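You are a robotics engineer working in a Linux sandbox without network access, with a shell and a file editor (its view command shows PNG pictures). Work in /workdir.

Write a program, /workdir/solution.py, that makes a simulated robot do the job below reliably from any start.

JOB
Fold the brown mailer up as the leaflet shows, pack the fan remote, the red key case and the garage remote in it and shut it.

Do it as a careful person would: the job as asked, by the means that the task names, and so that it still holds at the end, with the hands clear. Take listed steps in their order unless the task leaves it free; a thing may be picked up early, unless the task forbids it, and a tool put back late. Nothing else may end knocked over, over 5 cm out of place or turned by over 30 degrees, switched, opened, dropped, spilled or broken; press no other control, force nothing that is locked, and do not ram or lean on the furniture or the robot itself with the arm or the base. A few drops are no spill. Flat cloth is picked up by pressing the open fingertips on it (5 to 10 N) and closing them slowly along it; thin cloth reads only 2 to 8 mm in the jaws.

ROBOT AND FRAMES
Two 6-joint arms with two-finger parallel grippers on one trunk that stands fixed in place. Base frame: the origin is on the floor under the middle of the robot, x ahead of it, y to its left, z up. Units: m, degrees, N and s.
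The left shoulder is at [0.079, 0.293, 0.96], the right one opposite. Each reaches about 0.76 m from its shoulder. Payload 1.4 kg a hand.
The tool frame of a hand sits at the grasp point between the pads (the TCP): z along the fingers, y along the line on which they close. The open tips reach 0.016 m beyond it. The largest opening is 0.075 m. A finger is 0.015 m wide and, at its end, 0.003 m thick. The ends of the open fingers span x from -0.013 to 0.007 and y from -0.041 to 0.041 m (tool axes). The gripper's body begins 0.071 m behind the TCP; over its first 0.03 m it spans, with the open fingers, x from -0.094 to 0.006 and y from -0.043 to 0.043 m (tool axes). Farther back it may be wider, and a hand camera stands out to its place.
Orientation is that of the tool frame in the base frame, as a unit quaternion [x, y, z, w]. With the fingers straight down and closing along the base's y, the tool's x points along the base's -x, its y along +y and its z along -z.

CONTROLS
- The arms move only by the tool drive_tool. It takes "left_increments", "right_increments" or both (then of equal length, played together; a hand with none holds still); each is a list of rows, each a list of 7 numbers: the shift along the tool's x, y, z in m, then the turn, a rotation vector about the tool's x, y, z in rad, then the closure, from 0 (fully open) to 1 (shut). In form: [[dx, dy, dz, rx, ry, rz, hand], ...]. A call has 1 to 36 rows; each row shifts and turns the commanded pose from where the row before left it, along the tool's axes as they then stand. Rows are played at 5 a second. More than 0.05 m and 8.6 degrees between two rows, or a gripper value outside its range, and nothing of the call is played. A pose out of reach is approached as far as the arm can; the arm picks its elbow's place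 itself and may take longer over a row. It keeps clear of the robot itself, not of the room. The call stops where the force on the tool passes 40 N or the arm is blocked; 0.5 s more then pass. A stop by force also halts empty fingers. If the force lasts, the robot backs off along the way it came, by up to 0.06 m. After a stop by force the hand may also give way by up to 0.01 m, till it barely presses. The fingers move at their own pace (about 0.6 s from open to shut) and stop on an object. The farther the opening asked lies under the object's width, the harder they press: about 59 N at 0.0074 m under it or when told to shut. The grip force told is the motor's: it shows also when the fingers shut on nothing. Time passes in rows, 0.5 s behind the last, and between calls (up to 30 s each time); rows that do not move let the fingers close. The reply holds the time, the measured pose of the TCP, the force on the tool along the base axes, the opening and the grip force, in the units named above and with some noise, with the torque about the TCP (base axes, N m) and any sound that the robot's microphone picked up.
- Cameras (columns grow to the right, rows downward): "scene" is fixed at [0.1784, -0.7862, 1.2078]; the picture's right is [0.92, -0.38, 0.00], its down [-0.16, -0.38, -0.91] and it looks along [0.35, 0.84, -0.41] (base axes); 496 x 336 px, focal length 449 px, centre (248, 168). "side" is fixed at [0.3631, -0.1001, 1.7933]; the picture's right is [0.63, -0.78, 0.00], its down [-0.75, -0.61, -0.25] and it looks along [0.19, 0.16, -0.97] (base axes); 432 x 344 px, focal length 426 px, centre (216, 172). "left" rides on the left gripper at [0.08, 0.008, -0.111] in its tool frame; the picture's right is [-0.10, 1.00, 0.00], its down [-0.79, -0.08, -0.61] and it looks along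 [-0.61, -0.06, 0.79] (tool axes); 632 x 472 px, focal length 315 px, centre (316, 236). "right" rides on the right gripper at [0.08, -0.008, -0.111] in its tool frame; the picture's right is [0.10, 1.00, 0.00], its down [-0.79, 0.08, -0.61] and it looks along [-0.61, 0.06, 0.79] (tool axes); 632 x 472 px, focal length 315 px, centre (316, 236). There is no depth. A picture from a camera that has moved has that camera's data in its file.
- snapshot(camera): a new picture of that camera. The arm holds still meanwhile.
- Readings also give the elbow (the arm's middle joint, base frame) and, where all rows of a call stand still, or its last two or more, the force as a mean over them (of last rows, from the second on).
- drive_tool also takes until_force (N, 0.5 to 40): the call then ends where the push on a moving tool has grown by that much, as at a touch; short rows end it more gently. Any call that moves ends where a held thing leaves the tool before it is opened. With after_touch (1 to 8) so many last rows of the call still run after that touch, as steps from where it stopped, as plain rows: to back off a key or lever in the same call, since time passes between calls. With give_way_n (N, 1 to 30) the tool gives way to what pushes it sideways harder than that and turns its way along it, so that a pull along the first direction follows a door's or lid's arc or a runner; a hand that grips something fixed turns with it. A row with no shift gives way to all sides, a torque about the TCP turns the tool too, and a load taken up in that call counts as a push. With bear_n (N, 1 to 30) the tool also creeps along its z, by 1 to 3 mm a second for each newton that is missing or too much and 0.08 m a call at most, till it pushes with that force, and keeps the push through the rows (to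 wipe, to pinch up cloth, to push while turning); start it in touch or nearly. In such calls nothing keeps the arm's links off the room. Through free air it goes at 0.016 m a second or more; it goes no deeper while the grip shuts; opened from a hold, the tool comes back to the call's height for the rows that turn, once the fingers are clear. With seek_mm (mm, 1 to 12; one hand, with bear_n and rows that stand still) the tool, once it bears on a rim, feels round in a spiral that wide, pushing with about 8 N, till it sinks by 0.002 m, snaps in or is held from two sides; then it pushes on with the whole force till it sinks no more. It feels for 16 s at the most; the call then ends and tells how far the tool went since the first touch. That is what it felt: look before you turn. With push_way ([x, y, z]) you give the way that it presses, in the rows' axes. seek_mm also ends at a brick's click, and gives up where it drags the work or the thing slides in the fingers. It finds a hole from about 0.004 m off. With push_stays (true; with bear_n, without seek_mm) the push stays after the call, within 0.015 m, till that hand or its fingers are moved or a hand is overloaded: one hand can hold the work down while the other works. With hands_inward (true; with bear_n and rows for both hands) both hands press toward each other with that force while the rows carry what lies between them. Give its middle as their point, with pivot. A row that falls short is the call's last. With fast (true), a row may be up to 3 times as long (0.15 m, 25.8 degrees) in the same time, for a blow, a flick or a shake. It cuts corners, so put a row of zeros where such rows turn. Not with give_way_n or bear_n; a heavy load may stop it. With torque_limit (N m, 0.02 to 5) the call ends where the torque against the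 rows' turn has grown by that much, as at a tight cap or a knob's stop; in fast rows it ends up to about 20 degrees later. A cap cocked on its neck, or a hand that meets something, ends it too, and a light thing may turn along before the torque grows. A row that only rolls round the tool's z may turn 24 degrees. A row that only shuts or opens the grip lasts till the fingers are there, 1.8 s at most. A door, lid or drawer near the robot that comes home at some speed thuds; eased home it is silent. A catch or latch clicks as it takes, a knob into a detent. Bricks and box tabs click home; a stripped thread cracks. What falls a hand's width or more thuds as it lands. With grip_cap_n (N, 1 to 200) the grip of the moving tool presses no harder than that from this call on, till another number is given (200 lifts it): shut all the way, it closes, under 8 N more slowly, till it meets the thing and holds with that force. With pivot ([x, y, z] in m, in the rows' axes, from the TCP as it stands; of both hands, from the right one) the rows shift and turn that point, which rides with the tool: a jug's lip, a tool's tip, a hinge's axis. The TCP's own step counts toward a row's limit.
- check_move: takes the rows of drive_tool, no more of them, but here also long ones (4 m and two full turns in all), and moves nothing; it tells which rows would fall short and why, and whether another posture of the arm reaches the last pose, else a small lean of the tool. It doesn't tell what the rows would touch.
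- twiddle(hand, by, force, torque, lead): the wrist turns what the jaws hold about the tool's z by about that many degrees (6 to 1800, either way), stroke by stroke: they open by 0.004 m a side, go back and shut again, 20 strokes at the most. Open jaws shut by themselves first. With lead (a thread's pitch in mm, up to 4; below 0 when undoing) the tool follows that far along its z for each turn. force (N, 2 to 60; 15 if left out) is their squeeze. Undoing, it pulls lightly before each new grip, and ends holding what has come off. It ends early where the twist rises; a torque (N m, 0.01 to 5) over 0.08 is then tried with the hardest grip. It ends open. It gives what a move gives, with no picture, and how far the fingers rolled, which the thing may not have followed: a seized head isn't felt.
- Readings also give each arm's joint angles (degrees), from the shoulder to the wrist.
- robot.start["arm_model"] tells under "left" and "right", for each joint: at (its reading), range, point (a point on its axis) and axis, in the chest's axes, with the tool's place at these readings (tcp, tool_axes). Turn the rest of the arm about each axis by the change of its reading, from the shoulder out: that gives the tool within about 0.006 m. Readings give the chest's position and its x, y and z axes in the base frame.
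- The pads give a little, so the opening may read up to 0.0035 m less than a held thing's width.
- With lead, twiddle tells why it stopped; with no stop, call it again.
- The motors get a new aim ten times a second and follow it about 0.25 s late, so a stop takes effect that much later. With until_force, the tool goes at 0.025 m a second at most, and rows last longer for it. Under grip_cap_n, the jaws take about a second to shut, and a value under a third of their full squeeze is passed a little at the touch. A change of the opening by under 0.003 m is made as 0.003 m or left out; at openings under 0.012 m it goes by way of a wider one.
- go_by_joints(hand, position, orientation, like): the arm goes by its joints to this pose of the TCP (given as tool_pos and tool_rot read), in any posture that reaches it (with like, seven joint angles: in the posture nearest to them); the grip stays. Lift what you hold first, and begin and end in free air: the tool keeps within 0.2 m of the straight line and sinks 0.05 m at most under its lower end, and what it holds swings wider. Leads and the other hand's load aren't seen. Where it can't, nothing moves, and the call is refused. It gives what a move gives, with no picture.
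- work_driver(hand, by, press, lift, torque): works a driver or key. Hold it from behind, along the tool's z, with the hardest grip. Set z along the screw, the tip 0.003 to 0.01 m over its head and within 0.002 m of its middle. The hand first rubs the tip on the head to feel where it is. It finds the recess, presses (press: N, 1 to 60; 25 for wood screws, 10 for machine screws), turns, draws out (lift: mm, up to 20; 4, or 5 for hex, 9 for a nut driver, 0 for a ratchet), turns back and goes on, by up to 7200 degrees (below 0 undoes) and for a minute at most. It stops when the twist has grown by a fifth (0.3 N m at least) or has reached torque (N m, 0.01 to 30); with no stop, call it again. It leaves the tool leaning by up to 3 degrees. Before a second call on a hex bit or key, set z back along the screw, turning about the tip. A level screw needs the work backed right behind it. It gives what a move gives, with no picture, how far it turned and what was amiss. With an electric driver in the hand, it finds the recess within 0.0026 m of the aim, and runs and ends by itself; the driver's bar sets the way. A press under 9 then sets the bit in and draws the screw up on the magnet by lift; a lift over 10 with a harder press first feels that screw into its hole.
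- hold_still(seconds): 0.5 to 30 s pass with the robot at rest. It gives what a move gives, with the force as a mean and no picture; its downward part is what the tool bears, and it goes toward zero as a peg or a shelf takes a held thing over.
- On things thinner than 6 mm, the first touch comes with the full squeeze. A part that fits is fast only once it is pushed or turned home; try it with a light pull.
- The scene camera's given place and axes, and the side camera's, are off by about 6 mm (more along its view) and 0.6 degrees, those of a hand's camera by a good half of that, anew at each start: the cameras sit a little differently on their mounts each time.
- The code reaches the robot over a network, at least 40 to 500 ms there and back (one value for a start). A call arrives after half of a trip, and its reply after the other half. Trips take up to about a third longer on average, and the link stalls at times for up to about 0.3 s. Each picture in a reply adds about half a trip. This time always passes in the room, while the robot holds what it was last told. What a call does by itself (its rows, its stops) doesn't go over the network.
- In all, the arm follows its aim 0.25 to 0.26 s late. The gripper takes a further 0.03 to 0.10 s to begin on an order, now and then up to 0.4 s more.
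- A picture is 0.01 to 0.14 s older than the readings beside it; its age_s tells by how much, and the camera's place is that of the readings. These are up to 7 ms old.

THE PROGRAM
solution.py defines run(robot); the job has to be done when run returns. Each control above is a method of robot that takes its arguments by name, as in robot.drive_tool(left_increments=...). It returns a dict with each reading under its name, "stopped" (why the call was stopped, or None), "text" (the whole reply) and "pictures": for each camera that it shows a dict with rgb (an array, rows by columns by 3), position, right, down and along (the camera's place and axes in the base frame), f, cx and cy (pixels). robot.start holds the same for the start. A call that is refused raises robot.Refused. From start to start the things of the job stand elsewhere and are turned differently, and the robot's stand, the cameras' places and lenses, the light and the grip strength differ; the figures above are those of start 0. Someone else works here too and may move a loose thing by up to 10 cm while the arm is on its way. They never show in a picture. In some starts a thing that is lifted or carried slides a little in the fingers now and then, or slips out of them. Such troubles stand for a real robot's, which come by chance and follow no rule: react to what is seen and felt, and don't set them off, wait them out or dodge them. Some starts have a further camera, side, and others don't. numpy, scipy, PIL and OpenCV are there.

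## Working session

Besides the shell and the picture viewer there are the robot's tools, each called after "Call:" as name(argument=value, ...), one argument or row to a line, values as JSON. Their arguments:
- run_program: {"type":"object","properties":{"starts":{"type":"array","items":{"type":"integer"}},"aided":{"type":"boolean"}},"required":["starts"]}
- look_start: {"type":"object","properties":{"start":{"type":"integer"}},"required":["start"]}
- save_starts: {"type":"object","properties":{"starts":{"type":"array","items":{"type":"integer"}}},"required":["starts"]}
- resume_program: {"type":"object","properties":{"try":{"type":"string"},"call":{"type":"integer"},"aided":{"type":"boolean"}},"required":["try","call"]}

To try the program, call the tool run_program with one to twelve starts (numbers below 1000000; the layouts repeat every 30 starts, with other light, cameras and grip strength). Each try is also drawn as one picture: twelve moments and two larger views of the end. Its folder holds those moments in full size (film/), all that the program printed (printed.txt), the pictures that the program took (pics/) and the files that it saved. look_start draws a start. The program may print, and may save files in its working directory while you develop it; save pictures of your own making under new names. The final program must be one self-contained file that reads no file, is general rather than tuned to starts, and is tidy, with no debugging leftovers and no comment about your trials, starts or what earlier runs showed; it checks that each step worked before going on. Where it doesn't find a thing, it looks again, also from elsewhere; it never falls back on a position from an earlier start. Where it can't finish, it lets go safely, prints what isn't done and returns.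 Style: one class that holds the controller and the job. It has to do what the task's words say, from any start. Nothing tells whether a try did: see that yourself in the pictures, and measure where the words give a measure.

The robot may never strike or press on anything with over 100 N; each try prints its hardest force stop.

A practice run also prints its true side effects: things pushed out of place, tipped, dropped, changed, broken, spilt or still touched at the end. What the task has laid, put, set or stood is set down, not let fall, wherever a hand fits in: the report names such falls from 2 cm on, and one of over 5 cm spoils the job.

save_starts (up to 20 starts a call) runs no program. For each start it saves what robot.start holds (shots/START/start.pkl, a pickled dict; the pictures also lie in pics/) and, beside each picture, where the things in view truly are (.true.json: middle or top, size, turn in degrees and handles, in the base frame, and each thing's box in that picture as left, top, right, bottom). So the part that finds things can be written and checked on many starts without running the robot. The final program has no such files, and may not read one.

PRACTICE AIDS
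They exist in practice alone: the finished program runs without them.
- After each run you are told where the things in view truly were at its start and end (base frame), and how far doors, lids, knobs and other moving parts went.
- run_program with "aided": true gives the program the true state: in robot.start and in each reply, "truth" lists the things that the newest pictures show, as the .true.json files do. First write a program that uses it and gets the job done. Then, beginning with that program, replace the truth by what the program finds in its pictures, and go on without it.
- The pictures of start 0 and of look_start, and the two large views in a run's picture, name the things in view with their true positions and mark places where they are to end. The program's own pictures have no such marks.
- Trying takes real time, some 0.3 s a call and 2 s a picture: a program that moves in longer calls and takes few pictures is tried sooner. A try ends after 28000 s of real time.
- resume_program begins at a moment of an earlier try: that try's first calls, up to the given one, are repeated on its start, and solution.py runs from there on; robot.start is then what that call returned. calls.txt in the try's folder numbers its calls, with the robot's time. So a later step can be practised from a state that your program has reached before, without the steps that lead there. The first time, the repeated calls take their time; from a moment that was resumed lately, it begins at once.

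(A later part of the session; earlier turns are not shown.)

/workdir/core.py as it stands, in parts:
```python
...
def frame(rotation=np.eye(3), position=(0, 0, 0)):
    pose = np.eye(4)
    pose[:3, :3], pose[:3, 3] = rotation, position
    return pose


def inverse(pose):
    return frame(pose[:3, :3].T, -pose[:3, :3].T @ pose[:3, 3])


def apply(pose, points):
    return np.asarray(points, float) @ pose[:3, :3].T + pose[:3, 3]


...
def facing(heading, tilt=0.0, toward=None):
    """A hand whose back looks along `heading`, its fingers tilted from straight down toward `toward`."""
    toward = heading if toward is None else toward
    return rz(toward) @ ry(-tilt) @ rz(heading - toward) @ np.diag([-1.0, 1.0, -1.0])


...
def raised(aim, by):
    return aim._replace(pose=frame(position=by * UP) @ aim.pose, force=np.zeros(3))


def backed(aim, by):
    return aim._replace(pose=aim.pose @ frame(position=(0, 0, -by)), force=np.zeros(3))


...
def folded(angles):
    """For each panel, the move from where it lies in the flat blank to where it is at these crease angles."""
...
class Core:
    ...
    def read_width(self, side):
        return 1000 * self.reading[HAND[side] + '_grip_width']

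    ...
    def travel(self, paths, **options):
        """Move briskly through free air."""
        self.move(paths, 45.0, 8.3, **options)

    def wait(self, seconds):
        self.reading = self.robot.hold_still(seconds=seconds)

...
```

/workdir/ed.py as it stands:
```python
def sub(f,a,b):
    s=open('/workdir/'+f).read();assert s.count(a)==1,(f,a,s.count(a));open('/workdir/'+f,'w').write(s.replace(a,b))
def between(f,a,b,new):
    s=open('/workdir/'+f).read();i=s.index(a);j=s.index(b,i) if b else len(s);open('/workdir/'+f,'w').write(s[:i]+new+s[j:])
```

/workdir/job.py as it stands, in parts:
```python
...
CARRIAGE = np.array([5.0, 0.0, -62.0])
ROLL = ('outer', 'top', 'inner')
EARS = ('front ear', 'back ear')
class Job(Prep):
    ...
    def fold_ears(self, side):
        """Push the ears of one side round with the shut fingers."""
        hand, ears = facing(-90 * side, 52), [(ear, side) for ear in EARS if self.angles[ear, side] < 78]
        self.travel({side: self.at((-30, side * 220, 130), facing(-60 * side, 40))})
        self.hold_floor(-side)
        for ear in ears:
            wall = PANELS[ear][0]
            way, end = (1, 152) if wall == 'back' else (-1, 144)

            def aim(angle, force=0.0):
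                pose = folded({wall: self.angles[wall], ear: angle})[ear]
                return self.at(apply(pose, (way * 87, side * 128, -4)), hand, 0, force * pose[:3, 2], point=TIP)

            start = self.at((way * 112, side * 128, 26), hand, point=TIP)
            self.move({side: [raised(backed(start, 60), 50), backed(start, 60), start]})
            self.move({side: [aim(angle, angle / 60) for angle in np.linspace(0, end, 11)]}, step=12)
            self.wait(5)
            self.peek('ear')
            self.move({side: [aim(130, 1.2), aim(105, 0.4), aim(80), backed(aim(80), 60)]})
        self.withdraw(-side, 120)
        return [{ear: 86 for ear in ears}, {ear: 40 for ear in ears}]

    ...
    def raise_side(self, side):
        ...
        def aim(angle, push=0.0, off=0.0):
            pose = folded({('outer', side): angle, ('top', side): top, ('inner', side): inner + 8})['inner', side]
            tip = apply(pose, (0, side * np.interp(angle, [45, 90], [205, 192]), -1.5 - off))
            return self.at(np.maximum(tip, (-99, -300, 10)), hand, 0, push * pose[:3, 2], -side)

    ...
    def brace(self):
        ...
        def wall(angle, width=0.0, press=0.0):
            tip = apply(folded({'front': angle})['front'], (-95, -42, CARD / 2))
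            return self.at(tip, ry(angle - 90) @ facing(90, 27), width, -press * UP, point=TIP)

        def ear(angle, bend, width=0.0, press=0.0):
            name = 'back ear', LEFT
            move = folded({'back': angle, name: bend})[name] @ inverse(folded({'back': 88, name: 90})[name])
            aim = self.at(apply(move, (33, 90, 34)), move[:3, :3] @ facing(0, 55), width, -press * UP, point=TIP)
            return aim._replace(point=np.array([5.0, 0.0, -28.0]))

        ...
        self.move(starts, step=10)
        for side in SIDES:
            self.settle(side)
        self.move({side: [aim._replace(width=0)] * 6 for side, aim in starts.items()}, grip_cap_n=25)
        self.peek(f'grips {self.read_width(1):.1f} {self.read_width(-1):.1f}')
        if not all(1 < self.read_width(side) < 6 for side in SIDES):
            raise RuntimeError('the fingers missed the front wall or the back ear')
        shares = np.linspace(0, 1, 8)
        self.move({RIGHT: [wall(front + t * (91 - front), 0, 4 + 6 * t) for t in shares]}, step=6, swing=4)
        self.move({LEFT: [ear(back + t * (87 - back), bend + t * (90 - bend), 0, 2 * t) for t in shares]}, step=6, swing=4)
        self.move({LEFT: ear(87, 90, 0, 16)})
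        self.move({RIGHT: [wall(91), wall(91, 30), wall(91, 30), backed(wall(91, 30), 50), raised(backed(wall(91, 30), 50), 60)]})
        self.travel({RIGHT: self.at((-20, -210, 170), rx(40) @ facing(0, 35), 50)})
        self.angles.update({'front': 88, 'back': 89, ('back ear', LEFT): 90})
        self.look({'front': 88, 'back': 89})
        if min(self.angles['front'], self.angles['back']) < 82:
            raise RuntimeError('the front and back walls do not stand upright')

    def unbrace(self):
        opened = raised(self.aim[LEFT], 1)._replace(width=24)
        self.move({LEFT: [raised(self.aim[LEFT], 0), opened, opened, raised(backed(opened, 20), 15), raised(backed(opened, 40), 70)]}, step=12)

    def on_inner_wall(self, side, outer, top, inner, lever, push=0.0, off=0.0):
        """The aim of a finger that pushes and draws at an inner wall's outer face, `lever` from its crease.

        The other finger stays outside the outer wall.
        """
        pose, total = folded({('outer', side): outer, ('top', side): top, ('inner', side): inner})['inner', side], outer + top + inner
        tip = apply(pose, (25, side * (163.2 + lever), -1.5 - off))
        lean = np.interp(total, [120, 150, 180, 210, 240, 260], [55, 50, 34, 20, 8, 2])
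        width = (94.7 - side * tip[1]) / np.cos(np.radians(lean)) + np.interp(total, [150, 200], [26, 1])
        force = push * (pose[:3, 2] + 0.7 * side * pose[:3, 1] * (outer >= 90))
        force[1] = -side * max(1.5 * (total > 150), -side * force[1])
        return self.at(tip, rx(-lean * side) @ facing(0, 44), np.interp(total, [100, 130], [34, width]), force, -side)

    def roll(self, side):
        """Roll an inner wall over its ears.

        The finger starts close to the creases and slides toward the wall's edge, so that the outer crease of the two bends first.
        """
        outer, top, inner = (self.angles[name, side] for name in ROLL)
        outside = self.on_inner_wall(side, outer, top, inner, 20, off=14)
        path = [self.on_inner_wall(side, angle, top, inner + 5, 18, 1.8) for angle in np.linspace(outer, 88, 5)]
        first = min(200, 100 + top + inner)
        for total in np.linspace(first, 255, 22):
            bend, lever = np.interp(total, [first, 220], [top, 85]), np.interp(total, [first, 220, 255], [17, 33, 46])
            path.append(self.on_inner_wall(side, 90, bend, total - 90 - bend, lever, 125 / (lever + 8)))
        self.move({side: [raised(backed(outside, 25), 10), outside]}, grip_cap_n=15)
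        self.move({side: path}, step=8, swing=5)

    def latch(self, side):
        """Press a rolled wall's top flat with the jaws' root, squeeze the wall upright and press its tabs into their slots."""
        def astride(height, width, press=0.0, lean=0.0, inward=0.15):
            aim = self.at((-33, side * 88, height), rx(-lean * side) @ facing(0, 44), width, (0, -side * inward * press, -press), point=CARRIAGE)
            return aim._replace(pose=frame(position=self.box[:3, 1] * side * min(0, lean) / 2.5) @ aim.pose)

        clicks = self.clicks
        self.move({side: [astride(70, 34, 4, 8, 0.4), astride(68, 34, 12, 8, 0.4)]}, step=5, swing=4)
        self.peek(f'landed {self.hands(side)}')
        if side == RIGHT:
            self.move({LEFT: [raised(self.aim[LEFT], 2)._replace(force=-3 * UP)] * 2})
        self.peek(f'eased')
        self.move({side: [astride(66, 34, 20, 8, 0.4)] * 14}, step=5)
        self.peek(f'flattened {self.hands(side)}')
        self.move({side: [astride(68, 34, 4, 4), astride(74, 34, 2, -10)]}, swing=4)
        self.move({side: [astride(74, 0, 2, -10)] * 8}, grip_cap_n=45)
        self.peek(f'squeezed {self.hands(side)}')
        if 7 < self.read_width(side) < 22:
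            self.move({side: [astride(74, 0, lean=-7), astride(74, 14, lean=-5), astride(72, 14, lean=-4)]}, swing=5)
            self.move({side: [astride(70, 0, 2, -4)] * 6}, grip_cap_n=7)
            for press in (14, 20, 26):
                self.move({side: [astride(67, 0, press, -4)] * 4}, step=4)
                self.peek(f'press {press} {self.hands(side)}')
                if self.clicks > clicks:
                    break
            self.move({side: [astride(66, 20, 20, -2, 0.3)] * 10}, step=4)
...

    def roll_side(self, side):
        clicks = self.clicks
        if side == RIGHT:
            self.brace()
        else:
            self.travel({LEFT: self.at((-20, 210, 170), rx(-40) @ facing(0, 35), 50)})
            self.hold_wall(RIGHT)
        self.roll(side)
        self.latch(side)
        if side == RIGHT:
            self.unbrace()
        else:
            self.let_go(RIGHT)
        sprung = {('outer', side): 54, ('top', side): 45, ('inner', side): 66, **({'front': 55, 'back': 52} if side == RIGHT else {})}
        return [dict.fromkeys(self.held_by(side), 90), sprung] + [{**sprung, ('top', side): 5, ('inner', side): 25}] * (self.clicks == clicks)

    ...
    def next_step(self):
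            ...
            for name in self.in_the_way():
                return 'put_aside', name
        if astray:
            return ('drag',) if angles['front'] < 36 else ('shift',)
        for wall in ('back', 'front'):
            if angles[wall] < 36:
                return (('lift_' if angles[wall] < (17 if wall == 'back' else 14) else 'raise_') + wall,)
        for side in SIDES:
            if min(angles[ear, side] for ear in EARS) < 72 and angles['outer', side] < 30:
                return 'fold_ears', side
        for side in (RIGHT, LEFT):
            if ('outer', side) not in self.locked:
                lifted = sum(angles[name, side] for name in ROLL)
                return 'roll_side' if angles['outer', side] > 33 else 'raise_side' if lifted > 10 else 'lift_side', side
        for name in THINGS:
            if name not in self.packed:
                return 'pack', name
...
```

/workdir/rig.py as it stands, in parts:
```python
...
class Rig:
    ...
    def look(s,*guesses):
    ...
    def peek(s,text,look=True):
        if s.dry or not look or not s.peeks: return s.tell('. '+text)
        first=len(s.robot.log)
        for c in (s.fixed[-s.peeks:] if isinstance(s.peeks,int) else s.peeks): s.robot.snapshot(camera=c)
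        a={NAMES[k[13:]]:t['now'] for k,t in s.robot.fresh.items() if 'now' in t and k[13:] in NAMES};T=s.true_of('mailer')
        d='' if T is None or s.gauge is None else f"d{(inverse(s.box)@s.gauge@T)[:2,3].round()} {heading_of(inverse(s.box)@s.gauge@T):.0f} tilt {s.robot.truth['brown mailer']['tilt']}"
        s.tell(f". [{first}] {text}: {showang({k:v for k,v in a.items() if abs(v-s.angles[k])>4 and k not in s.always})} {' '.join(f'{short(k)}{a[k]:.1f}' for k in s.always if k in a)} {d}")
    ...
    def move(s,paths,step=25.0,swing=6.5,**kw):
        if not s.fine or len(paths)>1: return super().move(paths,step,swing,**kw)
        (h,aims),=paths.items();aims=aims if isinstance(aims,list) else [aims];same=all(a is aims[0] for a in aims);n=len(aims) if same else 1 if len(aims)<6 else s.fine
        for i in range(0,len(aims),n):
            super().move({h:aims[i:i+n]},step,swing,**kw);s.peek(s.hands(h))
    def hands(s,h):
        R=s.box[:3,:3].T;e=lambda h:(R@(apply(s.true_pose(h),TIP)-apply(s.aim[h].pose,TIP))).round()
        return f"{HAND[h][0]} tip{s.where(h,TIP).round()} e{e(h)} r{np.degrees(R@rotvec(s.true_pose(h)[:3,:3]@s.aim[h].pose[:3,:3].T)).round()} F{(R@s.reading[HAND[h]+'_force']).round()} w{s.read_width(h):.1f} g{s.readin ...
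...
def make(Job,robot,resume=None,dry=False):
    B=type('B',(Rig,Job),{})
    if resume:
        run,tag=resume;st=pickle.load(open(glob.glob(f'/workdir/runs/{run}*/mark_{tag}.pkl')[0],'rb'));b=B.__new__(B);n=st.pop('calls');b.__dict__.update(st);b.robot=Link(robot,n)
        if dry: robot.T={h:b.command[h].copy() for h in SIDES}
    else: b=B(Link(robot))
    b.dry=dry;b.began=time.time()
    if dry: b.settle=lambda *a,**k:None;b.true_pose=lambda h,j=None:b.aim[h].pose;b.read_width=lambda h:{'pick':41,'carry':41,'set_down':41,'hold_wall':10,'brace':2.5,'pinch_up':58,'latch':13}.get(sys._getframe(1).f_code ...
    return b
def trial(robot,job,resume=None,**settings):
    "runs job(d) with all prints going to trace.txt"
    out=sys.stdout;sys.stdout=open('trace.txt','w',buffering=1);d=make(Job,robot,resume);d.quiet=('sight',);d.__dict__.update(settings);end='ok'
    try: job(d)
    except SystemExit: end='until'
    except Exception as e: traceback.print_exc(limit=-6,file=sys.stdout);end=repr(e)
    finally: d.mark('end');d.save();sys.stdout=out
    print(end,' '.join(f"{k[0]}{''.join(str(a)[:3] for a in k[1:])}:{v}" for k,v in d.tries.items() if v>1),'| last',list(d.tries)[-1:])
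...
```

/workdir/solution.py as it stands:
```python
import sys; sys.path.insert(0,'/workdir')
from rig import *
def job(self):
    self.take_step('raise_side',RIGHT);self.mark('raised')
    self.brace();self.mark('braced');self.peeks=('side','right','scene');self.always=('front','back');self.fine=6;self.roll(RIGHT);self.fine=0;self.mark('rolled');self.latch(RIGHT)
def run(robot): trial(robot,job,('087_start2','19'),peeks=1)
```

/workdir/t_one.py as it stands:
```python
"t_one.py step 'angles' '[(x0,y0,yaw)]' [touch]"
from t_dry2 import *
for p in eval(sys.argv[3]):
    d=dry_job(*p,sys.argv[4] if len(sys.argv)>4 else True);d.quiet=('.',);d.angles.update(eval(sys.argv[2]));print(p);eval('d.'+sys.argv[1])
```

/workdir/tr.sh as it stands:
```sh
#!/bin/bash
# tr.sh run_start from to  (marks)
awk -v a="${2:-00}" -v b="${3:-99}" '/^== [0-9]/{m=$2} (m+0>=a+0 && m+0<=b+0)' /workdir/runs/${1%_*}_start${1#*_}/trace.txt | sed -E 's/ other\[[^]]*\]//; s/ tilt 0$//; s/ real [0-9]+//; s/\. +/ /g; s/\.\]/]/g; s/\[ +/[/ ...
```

View /workdir/v/a.png

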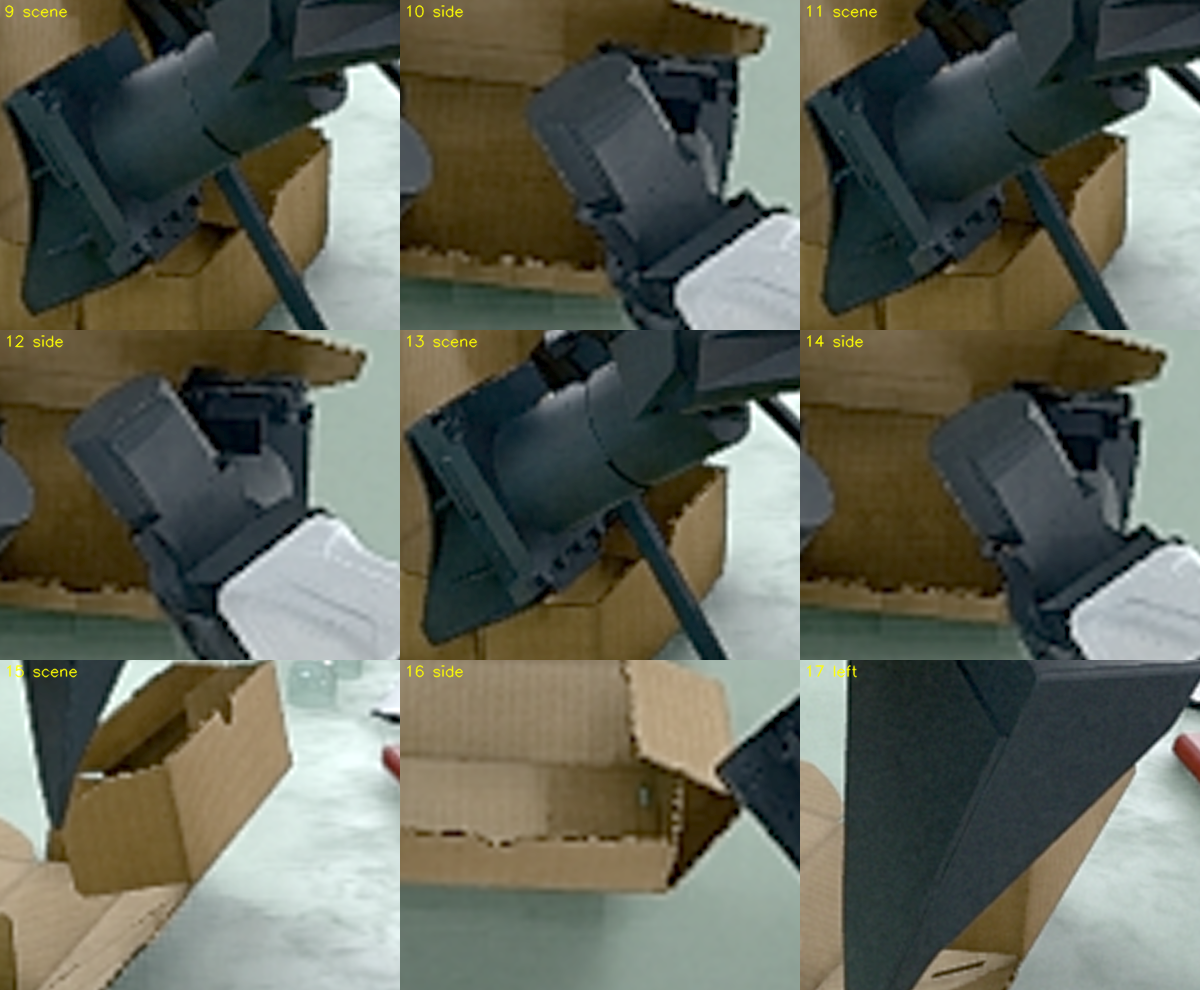

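```bash
cd /workdir; cat > /tmp/e.py <<'EOF'
import sys; sys.path.insert(0,'/workdir')
from ed import *
sub('job.py',"apply(move, (33, 90, 34))","apply(move, (31, 90, 31))")
sub('job.py',"front + t * (91 - front)","front + t * (88 - front)")
between('job.py',"        self.move({LEFT: [ear(back + t * (87 - back)","    def unbrace",'''        self.move({LEFT: [ear(back + t * (86 - back), bend + t * (90 - bend), 0, 2 * t) for t in shares]}, step=6, swing=4)
        self.move({LEFT: ear(87, 90, 0, 16)})
        self.move({RIGHT: [wall(88), wall(88, 30), wall(88, 30), backed(wall(88, 30), 50), raised(backed(wall(88, 30), 50), 60)]})
        self.travel({RIGHT: self.at((-20, -210, 170), rx(40) @ facing(0, 35), 50)})
        self.angles['back ear', LEFT] = 90
        for _ in range(4):
            self.look({'front': 88, 'back': 87})
            if min(self.angles['front'], self.angles['back']) < 78:
                raise RuntimeError('the front and back walls do not stand upright')
            if 85.5 < self.angles['back'] < 89:
                break
            aim, pitch = self.aim[LEFT], np.clip(87.5 - self.angles['back'], -4, 4)
            pivot = frame(position=aim.point)
            self.move({LEFT: [aim._replace(pose=aim.pose @ pivot @ frame(ry(pitch)) @ inverse(pivot))] * 2})

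''')
sub('job.py',"('inner', side): inner + 8})['inner', side]\n            tip = apply(pose, (0, side * np.interp","('inner', side): inner + 6 + angle / 9})['inner', side]\n            tip = apply(pose, (0, side * np.interp")
sub('job.py',"if self.angles[ear, side] < 78]","if self.angles[ear, side] < 80]")
sub('job.py',"""            if min(angles[ear, side] for ear in EARS) < 72 and angles['outer', side] < 30:""",
"""            if min(angles[ear, side] for ear in EARS) < 79 - 2 * self.tries['fold_ears', side] // 3 and angles['outer', side] < 30:""")
sub('job.py',"79 - 2 * self.tries['fold_ears', side] // 3","78")
EOF
python /tmp/e.py; sed -i "s/self.take_step('raise_side',RIGHT);self.mark('raised')/self.take_step('raise_side',RIGHT)/" solution.py; sed -i 's/traceback.print_exc(limit=-6,file=sys.stdout)/traceback.print_exc(limit=-1 if isinstance(e,RuntimeError) else -5,file=sys.stdout)/' rig.py; python t_one.py "roll_side(-1)" "{'front':55,'back':55,('outer',-1):55,('inner',-1):18,('back ear',1):86}" "[(382,5,-5)]" | grep -v STOOD
```

```text
(382, 5, -5)
```

Call:
resume_program(
  try="087_start2",
  call=416,
  aided=true,
)

```text
start 2: the program ran to its end; ended at 764 s after 120 calls; force stops 0; side effects: parcel left back ear is still touched; parcel left front ear is still touched; picture: runs/090_start2/film.png
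truly, at the start (base frame, m): brown mailer middle [0.418, 0.037, 0.741], turned -116.0 degrees; fan remote middle [0.595, 0.36, 0.748], turned 66.0 degrees; brown mailer inside top [0.421, 0.035, 0.743], turned -116.0 degrees; red key case middle [0.55, -0.234, 0.748], turned 81.0 degrees; garage remote middle [0.407, 0.302, 0.748], turned 24.0 degrees; brown mailer left front ear middle [0.388, 0.181, 0.741], turned to -0.0 degrees (shut 90.0, open 0.0); herb garden deck middle [0.4, -0.545, 0.755], turned -90.0 degrees; brown mailer left inner wall middle [0.502, 0.212, 0.741], turned to 0.0 degrees (shut 90.0, open 0.0); brown mailer left wall top middle [0.487, 0.181, 0.741], turned to 0.0 degrees (shut 90.0, open 0.0); brown mailer left outer wall middle [0.472, 0.15, 0.741], turned to -0.0 degrees (shut 90.0, open 0.0); pod dome middle [0.51, -0.43, 0.756], turned -90.0 degrees; brown mailer front wall middle [0.336, 0.076, 0.741], turned to 0.0 degrees (shut 90.0, open 0.0); pod dome middle [0.51, -0.502, 0.756], turned -90.0 degrees; brown mailer left back ear middle [0.548, 0.103, 0.741], turned to 0.0 degrees (shut 90.0, open 0.0); pod dome middle [0.582, -0.43, 0.756], turned -90.0 degrees; brown mailer right inner wall middle [0.333, -0.138, 0.741], turned to 0.0 degrees (shut 90.0, open 0.0)
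truly, at the end (base frame, m): brown mailer middle [0.383, -0.007, 0.742], turned -96.0 degrees; fan remote middle [0.595, 0.36, 0.748], turned 66.0 degrees; red key case middle [0.477, -0.299, 0.748], turned 120.0 degrees; garage remote middle [0.479, 0.308, 0.748], turned 92.0 degrees; brown mailer left back ear middle [0.426, 0.079, 0.773], turned to 91.0 degrees (shut 90.0, open 0.0); brown mailer left front ear middle [0.358, 0.09, 0.773], turned to 82.5 degrees (shut 90.0, open 0.0); brown mailer left outer wall middle [0.395, 0.118, 0.742], turned to 0.7 degrees (shut 90.0, open 0.0); brown mailer left wall top middle [0.399, 0.153, 0.742], turned to 0.1 degrees (shut 90.0, open 0.0); brown mailer right inner wall middle [0.373, -0.107, 0.804], turned to 77.3 degrees (shut 90.0, open 0.0); brown mailer left lid wing middle [0.458, 0.092, 0.862], turned to -0.1 degrees (shut 90.0, open 0.0); brown mailer back wall middle [0.443, -0.012, 0.773], turned to 87.6 degrees (shut 90.0, open 0.0); brown mailer right lid wing middle [0.437, -0.117, 0.863], turned to 1.3 degrees (shut 90.0, open 0.0); brown mailer right wall top middle [0.37, -0.138, 0.795], turned to 40.4 degrees (shut 90.0, open 0.0); brown mailer right front ear middle [0.34, -0.094, 0.773], turned to 87.5 degrees (shut 90.0, open 0.0); brown mailer left inner wall middle [0.402, 0.187, 0.743], turned to -0.0 degrees (shut 90.0, open 0.0); brown mailer front wall middle [0.323, -0.001, 0.773], turned to 87.5 degrees (shut 90.0, open 0.0)
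truly, parts that move: brown mailer left front ear turns from 90 (shut) to 0 (open) degrees: -0 at the start, -0 to 84.4 on the way, 82.5 at the end; brown mailer left inner wall turns from 90 (shut) to 0 (open) degrees: 0 at the start, 0 to 0 on the way, -0 at the end; brown mailer left wall top turns from 90 (shut) to 0 (open) degrees: 0 at the start, 0 to 0.1 on the way, 0.1 at the end; brown mailer left outer wall turns from 90 (shut) to 0 (open) degrees: -0 at the start, -0 to 2.2 on the way, 0.7 at the end; brown mailer front wall turns from 90 (shut) to 0 (open) degrees: 0 at the start, 0 to 89.9 on the way, 87.5 at the end; brown mailer left back ear turns from 90 (shut) to 0 (open) degrees: 0 at the start, 0 to 92.4 on the way, 91 at the end; brown mailer right inner wall turns from 90 (shut) to 0 (open) degrees: 0 at the start, 0 to 137.1 on the way, 77.3 at the end; brown mailer right wall top turns from 90 (shut) to 0 (open) degrees: 0.5 at the start, 0.5 to 74.4 on the way, 40.4 at the end
ok drag:2 lift_back:4 lift_front:3 lift_side-1:2 | last [('raise_side', -1)]
```

```bash
cd /workdir; W=170 ./tr.sh 090_2 | grep -v "STOOD -[0-9] "
```

```text
== 19 raise_side -1 call 416
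 431 [4] side: RBE92 RO88 RT10 RI56 d[-0 -1] 0
 438 [5] t664 q569 [382 -5] -5 LFE84 LBE90 RFE90 RBE89 *RO48 *RI31 | err [-0.3 0.5] -0.3
 452 [13] grips 2.3 2.5: d[-0 -3] 0
 460 [14] t698 q295 [384 -10] -7 *FW87 *BW91 LFE84 LBE92 RI31 | err [0.1 -0.4] -0.4
 464 [17] t701 q311 [384 -10] -7 *FW88 *BW90 LFE84 LBE91(+4) RI31 | err [0 -0.2] -0.2
 468 [20] t704 q318 [384 -10] -7 *FW89 *BW89 LFE84 LBE91(+5) RI31 | err [-0 -0.1] -0.2
 472 [23] t706 q314 [385 -10] -7 *FW90 *BW88 LFE84 LBE91(+5) RI31 | err [0.4 0.2] -0.1
== braced call 472
 476 [26] r tip[5 -190 72] e[-7 -1 -5] r[0 2 -0] F[1 -2 3] w34.7 g0: LBE91 FW89.8 BW88.1 d[-0 -0] 0
 480 [29] r tip[25 -174 53] e[-4 1 -4] r[0 1 0] F[0 -2 4] w34.7 g0: LBE91 BW88.1 d[-0 -0] 0
 484 [32] r tip[21 -89 74] e[-8 12 5] r[2 1 3] F[0 -4 3] w44.6 g0: LBE91 RO90 RT7 RI43 d[-0 -0] 0
 488 [35] r tip[21 -80 66] e[-8 11 3] r[2 1 3] F[0 -2 0] w52.9 g1: LBE91 RO90 RT13 RI64 d[-0 -0] 0
 492 [38] r tip[21 -77 49] e[-8 3 -4] r[0 2 1] F[-0 -2 3] w41.2 g0: LBE91 RO90 RT12 RI108 BW88.0 d[-0 -0] 0
 496 [41] r tip[20 -78 30] e[-9 3 -4] r[1 3 1] F[-1 -3 3] w32.8 g1: LBE91 RO90 RT10 RI137 FW89.9 BW88.0 d[-0 -0] 0
 500 [44] r tip[22 -81 27] e[-7 5 2] r[1 1 1] F[-3 -5 5] w23.6 g7: LBE91 RO90 RT24 RI135 FW89.9 BW88.0 d[1 -0] 1
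== rolled call 500
 504 [47] landed r tip[19 -76 19] e[-8 5 1] r[1 1 1] F[-2 -2 18] w34.2 g5: LBE91 RO90 RT21 RI133 FW89.9 BW88.0 d[1 1] 1
 508 [50] eased: LBE91 RO90 RT20 RI134 FW87.8 BW87.8 d[1 1] 1
 512 [53] flattened r tip[18 -77 18] e[-9 4 2] r[1 1 1] F[-3 -5 28] w32.4 g2: LBE91 RO90 RT20 RI133 FW87.8 BW87.8 d[1 1] 1
 517 [56] squeezed r tip[25 -84 23] e[-2 9 -1] r[3 1 -1] F[-2 -5 5] w10.4 g35: LBE92 LO2 RO90 RT58 RI122 FW87.8 BW87.8 d[3 4] 2 tilt 2
 523 [59] press 14 r tip[21 -85 15] e[-6 5 -1] r[2 1 0] F[-0 -1 16] w9.2 g9: LBE91 RO90 RT60 RI119 FW87.9 BW87.7 d[3 5] 2
 527 [62] press 20 r tip[19 -84 15] e[-8 6 -2] r[2 1 0] F[-1 -2 22] w9.2 g9: LBE91 RO90 RT61 RI118 FW87.9 BW87.7 d[3 5] 2
 531 [65] press 26 r tip[17 -87 11] e[-10 3 -6] r[2 2 0] F[-1 -2 26] w9.2 g9: LBE91 RO90 RT63 RI116 FW87.8 BW87.7 d[3 5] 2
 535 [68] seated r tip[20 -79 14] e[-7 10 -1] r[3 1 -0] F[2 -1 13] w18.4 g1: LBE91 RO89 RT74 RI97 FW87.8 BW87.7 d[3 5] 2
== end call 536
```

```bash
cd /workdir; cat > /tmp/e.py <<'EOF'
import sys; sys.path.insert(0,'/workdir')
from ed import *
between('job.py',"    def on_inner_wall(","    def roll_side(",'''    def roll(self, side):
        """Roll an inner wall over its ears with one finger, while the other holds the outer wall up."""
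        def aim(outer, top, inner, share=1.0, off=0.0):
            pose, total = folded(dict(zip([(name, side) for name in ROLL], (outer, top, inner))))['inner', side], outer + top + inner
            tip = apply(pose, (27, side * np.interp(total, [120, 255], [191, 210]), -1.5 - off))
            lean = np.interp(total, [120, 150, 180, 210, 240, 260], [55, 50, 32, 16, 4, -3])
            width = (94.7 - side * tip[1]) / np.cos(np.radians(lean)) + np.interp(total, [120, 170], [30, 0])
            force = share * np.array([0, -2 * side, -np.interp(total, [90, 140], [0, 3])])
            return self.at(tip, rx(-lean * side) @ facing(0, 44), np.interp(total, [95, 125], [34, width]), force, -side)

        outer, top, inner = (self.angles[name, side] for name in ROLL)
        outside = aim(outer, top, inner, 0, 14)
        self.move({side: [raised(backed(outside, 25), 10), outside]}, grip_cap_n=15)
        self.move({side: [aim(angle, top, inner + 5, 0.6) for angle in np.linspace(outer, 90, 5)]}, step=12)
        self.move({side: [aim(90, *bends) for bends in np.linspace((top + 5, inner + 8), (85, 82), 18)]}, step=8, swing=5)

    def latch(self, side):
        """Squeeze a rolled wall upright and press its tabs into their slots with the jaws' root.

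        The wall's top is first creased flat with the jaws open, since it jams between shut ones while it slopes.
        """
        def astride(height, width, press=0.0, lean=2.0, inward=0.12):
            return self.at((-31, side * (88.5 + lean / 3), height), rx(-lean * side) @ facing(0, 44), width,
                           (0, -side * inward * press, -press), point=CARRIAGE)

        def squeeze():
            self.move({side: [astride(72, self.read_width(side) + 4, 3, -6)] * 2}, swing=4)
            self.move({side: [astride(72, 0, 6, -8)] * 8}, grip_cap_n=45)
            self.peek(f'squeezed {self.hands(side)}')
            return 7 < self.read_width(side) < 20

        clicks = self.clicks
        for attempt in range(4):
            if self.clicks > clicks or not squeeze():
                break
            self.move({side: [astride(72, 0, 2, -3), astride(71, 14, 2, -1), astride(68, 14, 8)] + [astride(67, 14, 16, 3, 0.3)] * 3}, swing=5)
            if attempt % 2 == 0:
                if side == RIGHT:
                    self.move({LEFT: self.aim[LEFT]._replace(force=-7 * UP)})
                self.move({side: [astride(66, width, 21, 5, 0.3) for width in np.linspace(17, 33, 6)]})
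                self.wait(5)
                self.peek(f'flattened {self.hands(side)}')
                continue
            self.move({side: [astride(68, 14, 7)] + [astride(68, 0, 7)] * 6}, grip_cap_n=7)
            self.peek(f'shut {self.hands(side)}')
            for press in (15, 21, 27):
                self.move({side: [astride(67, 0, press)] * 5})
                self.peek(f'press {press} {self.hands(side)}')
                if self.clicks > clicks:
                    break
            self.move({side: [astride(66, 18, 21, 3, 0.3)] * 12})
            self.peek(f'seated {self.hands(side)}')
        self.move({side: [astride(72, self.read_width(side))] + [astride(76, OPEN)] * 4})
        self.move({side: [backed(astride(102, OPEN, lean=10), 40), backed(astride(142, OPEN, lean=25), 60)]})

''')
sub('job.py',"if 85.5 < self.angles['back'] < 89:","if 85 < self.angles['back'] < 89.4:")
EOF
python /tmp/e.py; sed -i "s/self.fine=6;self.roll(RIGHT);self.fine=0;/self.roll(RIGHT);self.peek('rolled');/" solution.py; sed -i "s/'latch':13/'latch':13,'squeeze':13/" rig.py; python t_one.py "roll_side(-1)" "{'front':55,'back':55,('outer',-1):55,('inner',-1):18,('back ear',1):86}" "[(382,5,-5)]" | grep -v STOOD
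```

```text
(382, 5, -5)
```

Call:
resume_program(
  try="087_start2",
  call=416,
  aided=true,
)

```text
start 2: the program ran to its end; ended at 803 s after 128 calls; force stops 0; side effects: parcel left back ear is still touched; parcel left front ear is still touched; picture: runs/091_start2/film.png
truly, at the start (base frame, m): brown mailer middle [0.418, 0.037, 0.741], turned -116.0 degrees; fan remote middle [0.595, 0.36, 0.748], turned 66.0 degrees; brown mailer inside top [0.421, 0.035, 0.743], turned -116.0 degrees; red key case middle [0.55, -0.234, 0.748], turned 81.0 degrees; garage remote middle [0.407, 0.302, 0.748], turned 24.0 degrees; brown mailer left front ear middle [0.388, 0.181, 0.741], turned to -0.0 degrees (shut 90.0, open 0.0); herb garden deck middle [0.4, -0.545, 0.755], turned -90.0 degrees; brown mailer left inner wall middle [0.502, 0.212, 0.741], turned to 0.0 degrees (shut 90.0, open 0.0); brown mailer left wall top middle [0.487, 0.181, 0.741], turned to 0.0 degrees (shut 90.0, open 0.0); brown mailer left outer wall middle [0.472, 0.15, 0.741], turned to -0.0 degrees (shut 90.0, open 0.0); pod dome middle [0.51, -0.43, 0.756], turned -90.0 degrees; brown mailer front wall middle [0.336, 0.076, 0.741], turned to 0.0 degrees (shut 90.0, open 0.0); pod dome middle [0.51, -0.502, 0.756], turned -90.0 degrees; brown mailer left back ear middle [0.548, 0.103, 0.741], turned to 0.0 degrees (shut 90.0, open 0.0); pod dome middle [0.582, -0.43, 0.756], turned -90.0 degrees; brown mailer right inner wall middle [0.333, -0.138, 0.741], turned to 0.0 degrees (shut 90.0, open 0.0)
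truly, at the end (base frame, m): brown mailer middle [0.38, -0.006, 0.741], turned -95.0 degrees; fan remote middle [0.595, 0.36, 0.748], turned 66.0 degrees; red key case middle [0.477, -0.299, 0.748], turned 120.0 degrees; garage remote middle [0.479, 0.308, 0.748], turned 92.0 degrees; brown mailer left back ear middle [0.423, 0.08, 0.774], turned to 90.7 degrees (shut 90.0, open 0.0); brown mailer left front ear middle [0.354, 0.09, 0.773], turned to 83.6 degrees (shut 90.0, open 0.0); brown mailer left outer wall middle [0.392, 0.118, 0.742], turned to 0.7 degrees (shut 90.0, open 0.0); brown mailer left wall top middle [0.395, 0.153, 0.742], turned to 0.1 degrees (shut 90.0, open 0.0); brown mailer right inner wall middle [0.371, -0.107, 0.805], turned to 75.9 degrees (shut 90.0, open 0.0); brown mailer left lid wing middle [0.459, 0.092, 0.862], turned to -0.1 degrees (shut 90.0, open 0.0); brown mailer back wall middle [0.441, -0.012, 0.773], turned to 85.6 degrees (shut 90.0, open 0.0); brown mailer right wall top middle [0.368, -0.138, 0.795], turned to 38.6 degrees (shut 90.0, open 0.0); brown mailer right lid wing middle [0.439, -0.117, 0.862], turned to 1.3 degrees (shut 90.0, open 0.0); brown mailer left inner wall middle [0.398, 0.187, 0.743], turned to -0.0 degrees (shut 90.0, open 0.0); brown mailer right front ear middle [0.337, -0.093, 0.773], turned to 88.8 degrees (shut 90.0, open 0.0); brown mailer front wall middle [0.32, 0.0, 0.773], turned to 86.7 degrees (shut 90.0, open 0.0)
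truly, parts that move: brown mailer left front ear turns from 90 (shut) to 0 (open) degrees: -0 at the start, -0 to 84.2 on the way, 83.6 at the end; brown mailer left inner wall turns from 90 (shut) to 0 (open) degrees: 0 at the start, 0 to 0 on the way, -0 at the end; brown mailer left wall top turns from 90 (shut) to 0 (open) degrees: 0 at the start, 0 to 0.1 on the way, 0.1 at the end; brown mailer left outer wall turns from 90 (shut) to 0 (open) degrees: -0 at the start, -0 to 0.7 on the way, 0.7 at the end; brown mailer front wall turns from 90 (shut) to 0 (open) degrees: 0 at the start, 0 to 87.7 on the way, 86.7 at the end; brown mailer left back ear turns from 90 (shut) to 0 (open) degrees: 0 at the start, 0 to 91.4 on the way, 90.7 at the end; brown mailer right inner wall turns from 90 (shut) to 0 (open) degrees: 0 at the start, 0 to 134.9 on the way, 75.9 at the end; brown mailer right wall top turns from 90 (shut) to 0 (open) degrees: 0.5 at the start, 0.5 to 71.3 on the way, 38.6 at the end
ok drag:2 lift_back:4 lift_front:3 lift_side-1:2 | last [('raise_side', -1)]
```

```bash
cd /workdir; W=170 ./tr.sh 091_2 | grep -v "STOOD -[0-9] "
```

```text
== 19 raise_side -1 call 416
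 431 [4] side: RO86 RT11 RI58 d[-0 -1] 0
 438 [5] t664 q573 [382 -5] -5 LFE84 LBE90 RFE90 RBE89 *RO47 *RI32 | err [0.6 0.6] -0.3
 452 [13] grips 2.3 2.5: d[-1 -1] 0
 460 [14] t698 q322 [380 -8] -6 *FW87 *BW86 LFE84 LBE91 RI32 | err [-0 -0.2] -0.7
== braced call 460
 466 [17] rolled: RO90 RT28 RI133 FW87.2 BW86.2 d[0 0] 1
== rolled call 466
 471 [20] squeezed r tip[26 -89 21] e[-3 4 -1] r[3 0 -2] F[-2 -7 8] w10.1 g42: RO90 RT58 RI122 BW86.2 d[1 0] 1
 478 [23] flattened r tip[21 -77 17] e[-8 9 1] r[2 1 0] F[0 -1 16] w33.5 g0: RO88 RT59 RI96 FW87.3 BW86.1 d[1 0] 1
 483 [26] squeezed r tip[20 -87 15] e[-9 6 -6] r[4 2 -1] F[-1 -5 7] w9.9 g38: RO90 RT58 RI121 FW87.3 BW86.1 d[3 3] 1
 488 [29] shut r tip[19 -87 15] e[-10 0 -3] r[-0 2 1] F[0 1 2] w8.8 g30: RO90 RT64 RI116 FW86.9 BW85.8 d[2 2] 1
 492 [32] press 15 r tip[18 -87 14] e[-11 0 -3] r[-1 2 1] F[-5 -3 19] w8.8 g30: RO90 RT65 RI115 FW86.9 BW85.8 d[2 2] 1
 496 [35] press 21 r tip[17 -87 13] e[-12 1 -3] r[-1 2 2] F[-4 -4 25] w8.8 g30: RO90 RT65 RI115 FW86.9 BW85.8 d[2 2] 1
 500 [38] press 27 r tip[14 -89 9] e[-14 -2 -8] r[-2 3 2] F[-3 -3 27] w8.6 g29: RO90 RT66 RI114 FW86.9 BW85.8 d[2 2] 1
 504 [41] seated r tip[18 -83 13] e[-11 4 -2] r[1 2 1] F[-3 -3 26] w18.2 g0: RO90 RT70 RI106 FW86.9 BW85.8 d[2 2] 1
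 509 [44] squeezed r tip[21 -86 16] e[-8 7 -6] r[4 2 -1] F[-4 -8 7] w9.4 g39: RO90 RT63 RI116 FW86.9 BW85.8 d[4 4] 2 tilt 1
 516 [47] flattened r tip[18 -76 14] e[-11 10 -1] r[3 2 0] F[-1 -1 16] w32.8 g0: RO90 RT71 RI103 FW86.9 BW85.7 d[3 4] 1
 521 [50] squeezed r tip[20 -85 16] e[-9 8 -6] r[4 3 -1] F[-0 -6 8] w9.7 g43: RO90 RT63 RI117 FW86.7 BW85.7 d[5 4] 2 tilt 1
 526 [53] shut r tip[19 -86 14] e[-10 2 -3] r[-0 2 1] F[1 1 3] w9.2 g25: RO90 RT69 RI111 FW86.7 BW85.6 d[4 4] 2
 530 [56] press 15 r tip[18 -85 13] e[-11 2 -3] r[-1 2 2] F[-2 -3 16] w8.8 g24: RO90 RT70 RI111 FW86.7 BW85.6 d[4 4] 2
 534 [59] press 21 r tip[17 -85 13] e[-12 2 -4] r[-1 2 2] F[-2 -3 22] w8.8 g24: RO90 RT70 RI110 FW86.7 BW85.6 d[4 4] 2
 538 [62] press 27 r tip[14 -88 9] e[-14 -0 -7] r[-1 3 2] F[-2 -2 26] w8.8 g24: RO90 RT71 RI109 FW86.7 BW85.6 d[4 4] 2
 542 [65] seated r tip[17 -81 13] e[-12 6 -3] r[1 2 1] F[-2 -1 25] w18.0 g1: RO90 RT70 RI108 FW86.7 BW85.6 d[4 4] 2
== end call 544
```

```bash
cd /workdir; cat > /tmp/e.py <<'EOF'
import sys; sys.path.insert(0,'/workdir')
from ed import *
between('job.py',"    def latch(self","    def roll_side(",'''    def latch(self, side):
        """Squeeze a rolled wall upright, hold it so without clamping it and press its tabs into their slots with the jaws' root."""
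        def astride(height, width, press=0.0, lean=0.0):
            return self.at((-29, side * (89 + lean / 3), height), rx(-lean * side) @ facing(0, 45), width,
                           (0, -side * press / 7, -press), point=CARRIAGE)

        clicks = self.clicks
        for gap in (10.1, 9.5, 10.8):
            self.move({side: [astride(72, self.read_width(side) + 4, 3, -6)] * 2}, swing=4)
            self.move({side: [astride(72, 0, 6, -8)] * 8}, grip_cap_n=45)
            self.peek(f'squeezed {self.hands(side)}')
            if not 7 < self.read_width(side) < 20:
                break
            self.move({side: [astride(72, 0, 2, -2), astride(72, 15, 2, -2), astride(69, 15, 3)]}, swing=5)
            self.move({side: [astride(69, gap, 3)] * 4})
            for press in (16, 23, 30, 35):
                self.move({side: [astride(67, gap, press)] * 6})
                self.peek(f'press {press} {self.hands(side)}')
                if self.clicks > clicks or np.linalg.norm(self.reading[HAND[side] + '_force']) > 31:
                    break
            if self.clicks > clicks:
                self.move({side: [astride(66, 18, press, 4)] * 14})
                self.peek(f'seated {self.hands(side)}')
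                break
        self.move({side: [astride(72, self.read_width(side))] + [astride(76, OPEN)] * 4})
        self.move({side: [backed(astride(102, OPEN, lean=10), 40), backed(astride(142, OPEN, lean=25), 60)]})

''')
EOF
python /tmp/e.py; python t_one.py "roll_side(-1)" "{'front':55,'back':55,('outer',-1):55,('inner',-1):18,('back ear',1):86}" "[(382,5,-5)]" | grep -v STOOD
```

```text
(382, 5, -5)
```

Call:
resume_program(
  try="087_start2",
  call=416,
  aided=true,
)

```text
start 2: the program ran to its end; ended at 740 s after 79 calls; force stops 0; side effects: parcel left back ear is still touched; picture: runs/092_start2/film.png
truly, at the start (base frame, m): brown mailer middle [0.418, 0.037, 0.741], turned -116.0 degrees; fan remote middle [0.595, 0.36, 0.748], turned 66.0 degrees; brown mailer inside top [0.421, 0.035, 0.743], turned -116.0 degrees; red key case middle [0.55, -0.234, 0.748], turned 81.0 degrees; garage remote middle [0.407, 0.302, 0.748], turned 24.0 degrees; brown mailer left front ear middle [0.388, 0.181, 0.741], turned to -0.0 degrees (shut 90.0, open 0.0); herb garden deck middle [0.4, -0.545, 0.755], turned -90.0 degrees; brown mailer left inner wall middle [0.502, 0.212, 0.741], turned to 0.0 degrees (shut 90.0, open 0.0); brown mailer left wall top middle [0.487, 0.181, 0.741], turned to 0.0 degrees (shut 90.0, open 0.0); brown mailer left outer wall middle [0.472, 0.15, 0.741], turned to -0.0 degrees (shut 90.0, open 0.0); pod dome middle [0.51, -0.43, 0.756], turned -90.0 degrees; brown mailer front wall middle [0.336, 0.076, 0.741], turned to 0.0 degrees (shut 90.0, open 0.0); pod dome middle [0.51, -0.502, 0.756], turned -90.0 degrees; brown mailer left back ear middle [0.548, 0.103, 0.741], turned to 0.0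 degrees (shut 90.0, open 0.0); pod dome middle [0.582, -0.43, 0.756], turned -90.0 degrees; brown mailer right inner wall middle [0.333, -0.138, 0.741], turned to 0.0 degrees (shut 90.0, open 0.0)
truly, at the end (base frame, m): brown mailer middle [0.384, -0.01, 0.742], turned -95.0 degrees; fan remote middle [0.595, 0.36, 0.748], turned 66.0 degrees; red key case middle [0.477, -0.299, 0.748], turned 120.0 degrees; garage remote middle [0.479, 0.308, 0.748], turned 92.0 degrees; brown mailer left back ear middle [0.426, 0.077, 0.773], turned to 90.3 degrees (shut 90.0, open 0.0); brown mailer left front ear middle [0.358, 0.087, 0.773], turned to 81.8 degrees (shut 90.0, open 0.0); brown mailer left outer wall middle [0.395, 0.115, 0.742], turned to 0.6 degrees (shut 90.0, open 0.0); brown mailer left wall top middle [0.398, 0.15, 0.742], turned to 0.1 degrees (shut 90.0, open 0.0); brown mailer right wall top middle [0.376, -0.099, 0.805], turned to 85.3 degrees (shut 90.0, open 0.0); brown mailer left lid wing middle [0.459, 0.09, 0.862], turned to -0.1 degrees (shut 90.0, open 0.0); brown mailer back wall middle [0.445, -0.015, 0.773], turned to 87.2 degrees (shut 90.0, open 0.0); brown mailer right lid wing middle [0.44, -0.12, 0.862], turned to 1.3 degrees (shut 90.0, open 0.0); brown mailer right front ear middle [0.342, -0.096, 0.773], turned to 89.5 degrees (shut 90.0, open 0.0); brown mailer left inner wall middle [0.401, 0.184, 0.743], turned to -0.0 degrees (shut 90.0, open 0.0); brown mailer right inner wall middle [0.377, -0.096, 0.774], turned to 94.0 degrees (shut 90.0, open 0.0); brown mailer right outer wall middle [0.376, -0.103, 0.773], turned to 89.5 degrees (shut 90.0, open 0.0)
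truly, parts that move: brown mailer left front ear turns from 90 (shut) to 0 (open) degrees: -0 at the start, -0 to 84.4 on the way, 81.8 at the end; brown mailer left inner wall turns from 90 (shut) to 0 (open) degrees: 0 at the start, 0 to 0 on the way, -0 at the end; brown mailer left wall top turns from 90 (shut) to 0 (open) degrees: 0 at the start, 0 to 0.1 on the way, 0.1 at the end; brown mailer left outer wall turns from 90 (shut) to 0 (open) degrees: -0 at the start, -0 to 0.6 on the way, 0.6 at the end; brown mailer front wall turns from 90 (shut) to 0 (open) degrees: 0 at the start, 0 to 88.9 on the way, 86.8 at the end; brown mailer left back ear turns from 90 (shut) to 0 (open) degrees: 0 at the start, 0 to 92.1 on the way, 90.3 at the end; brown mailer right inner wall turns from 90 (shut) to 0 (open) degrees: 0 at the start, 0 to 136.5 on the way, 94 at the end; brown mailer right wall top turns from 90 (shut) to 0 (open) degrees: 0.5 at the start, 0.5 to 85.4 on the way, 85.3 at the end
ok drag:2 lift_back:4 lift_front:3 lift_side-1:2 | last [('raise_side', -1)]
```

```bash
cd /workdir; W=170 ./tr.sh 092_2 | grep -v "STOOD -[0-9] " | tail -n +5
```

```text
 459 [14] t698 q309 [385 -10] -7 *FW86 *BW91 LFE84 LBE92 RI32 | err [0.5 0 ] -0.5
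 463 [17] t701 q310 [385 -9] -7 *FW88 *BW90 LFE84 LBE91(+4) RI32 | err [1 0.4] -0.4
 467 [20] t703 q311 [385 -9] -7 *FW89 *BW89 LFE84 LBE91(+5) RI32 | err [0.6 0.3] -0.3
== braced call 467
 473 [23] rolled: LBE91 RO90 RT27 RI134 FW88.7 BW89.2 d[0 1] 0
== rolled call 473
 478 [26] squeezed r tip[27 -88 21] e[-4 5 -2] r[3 1 -1] F[-2 -8 8] w10.1 g45: LBE91 RO90 RT57 RI122 BW89.3 d[1 1] 1
 484 [29] press 16 r tip[22 -88 16] e[-9 1 -2] r[1 1 0] F[-1 0 19] w10.3 g1: LBE91 RO90 RT59 RI119 FW88.9 BW89.2 d[1 1] 1
 STOP 485 stopped in row 6 (right hand): the held thing left the tool; the commanded pose is now the measured one
 ! 486 heard: click, click
 489 [32] press 23 r tip[27 -87 13] e[-5 2 -5] r[-0 2 1] F[-0 -1 22] w10.3 g1: LBE91 RO90 RT84 RI96 FW83.9 BW87.2 d[5 3] 2 tilt 1
 493 [35] seated r tip[25 -85 11] e[-6 2 -5] r[0 2 0] F[3 3 18] w18.0 g0: LBE90 RO90 RT85 RI94 FW85.1 BW87.3 d[4 2] 2
== end call 495
```

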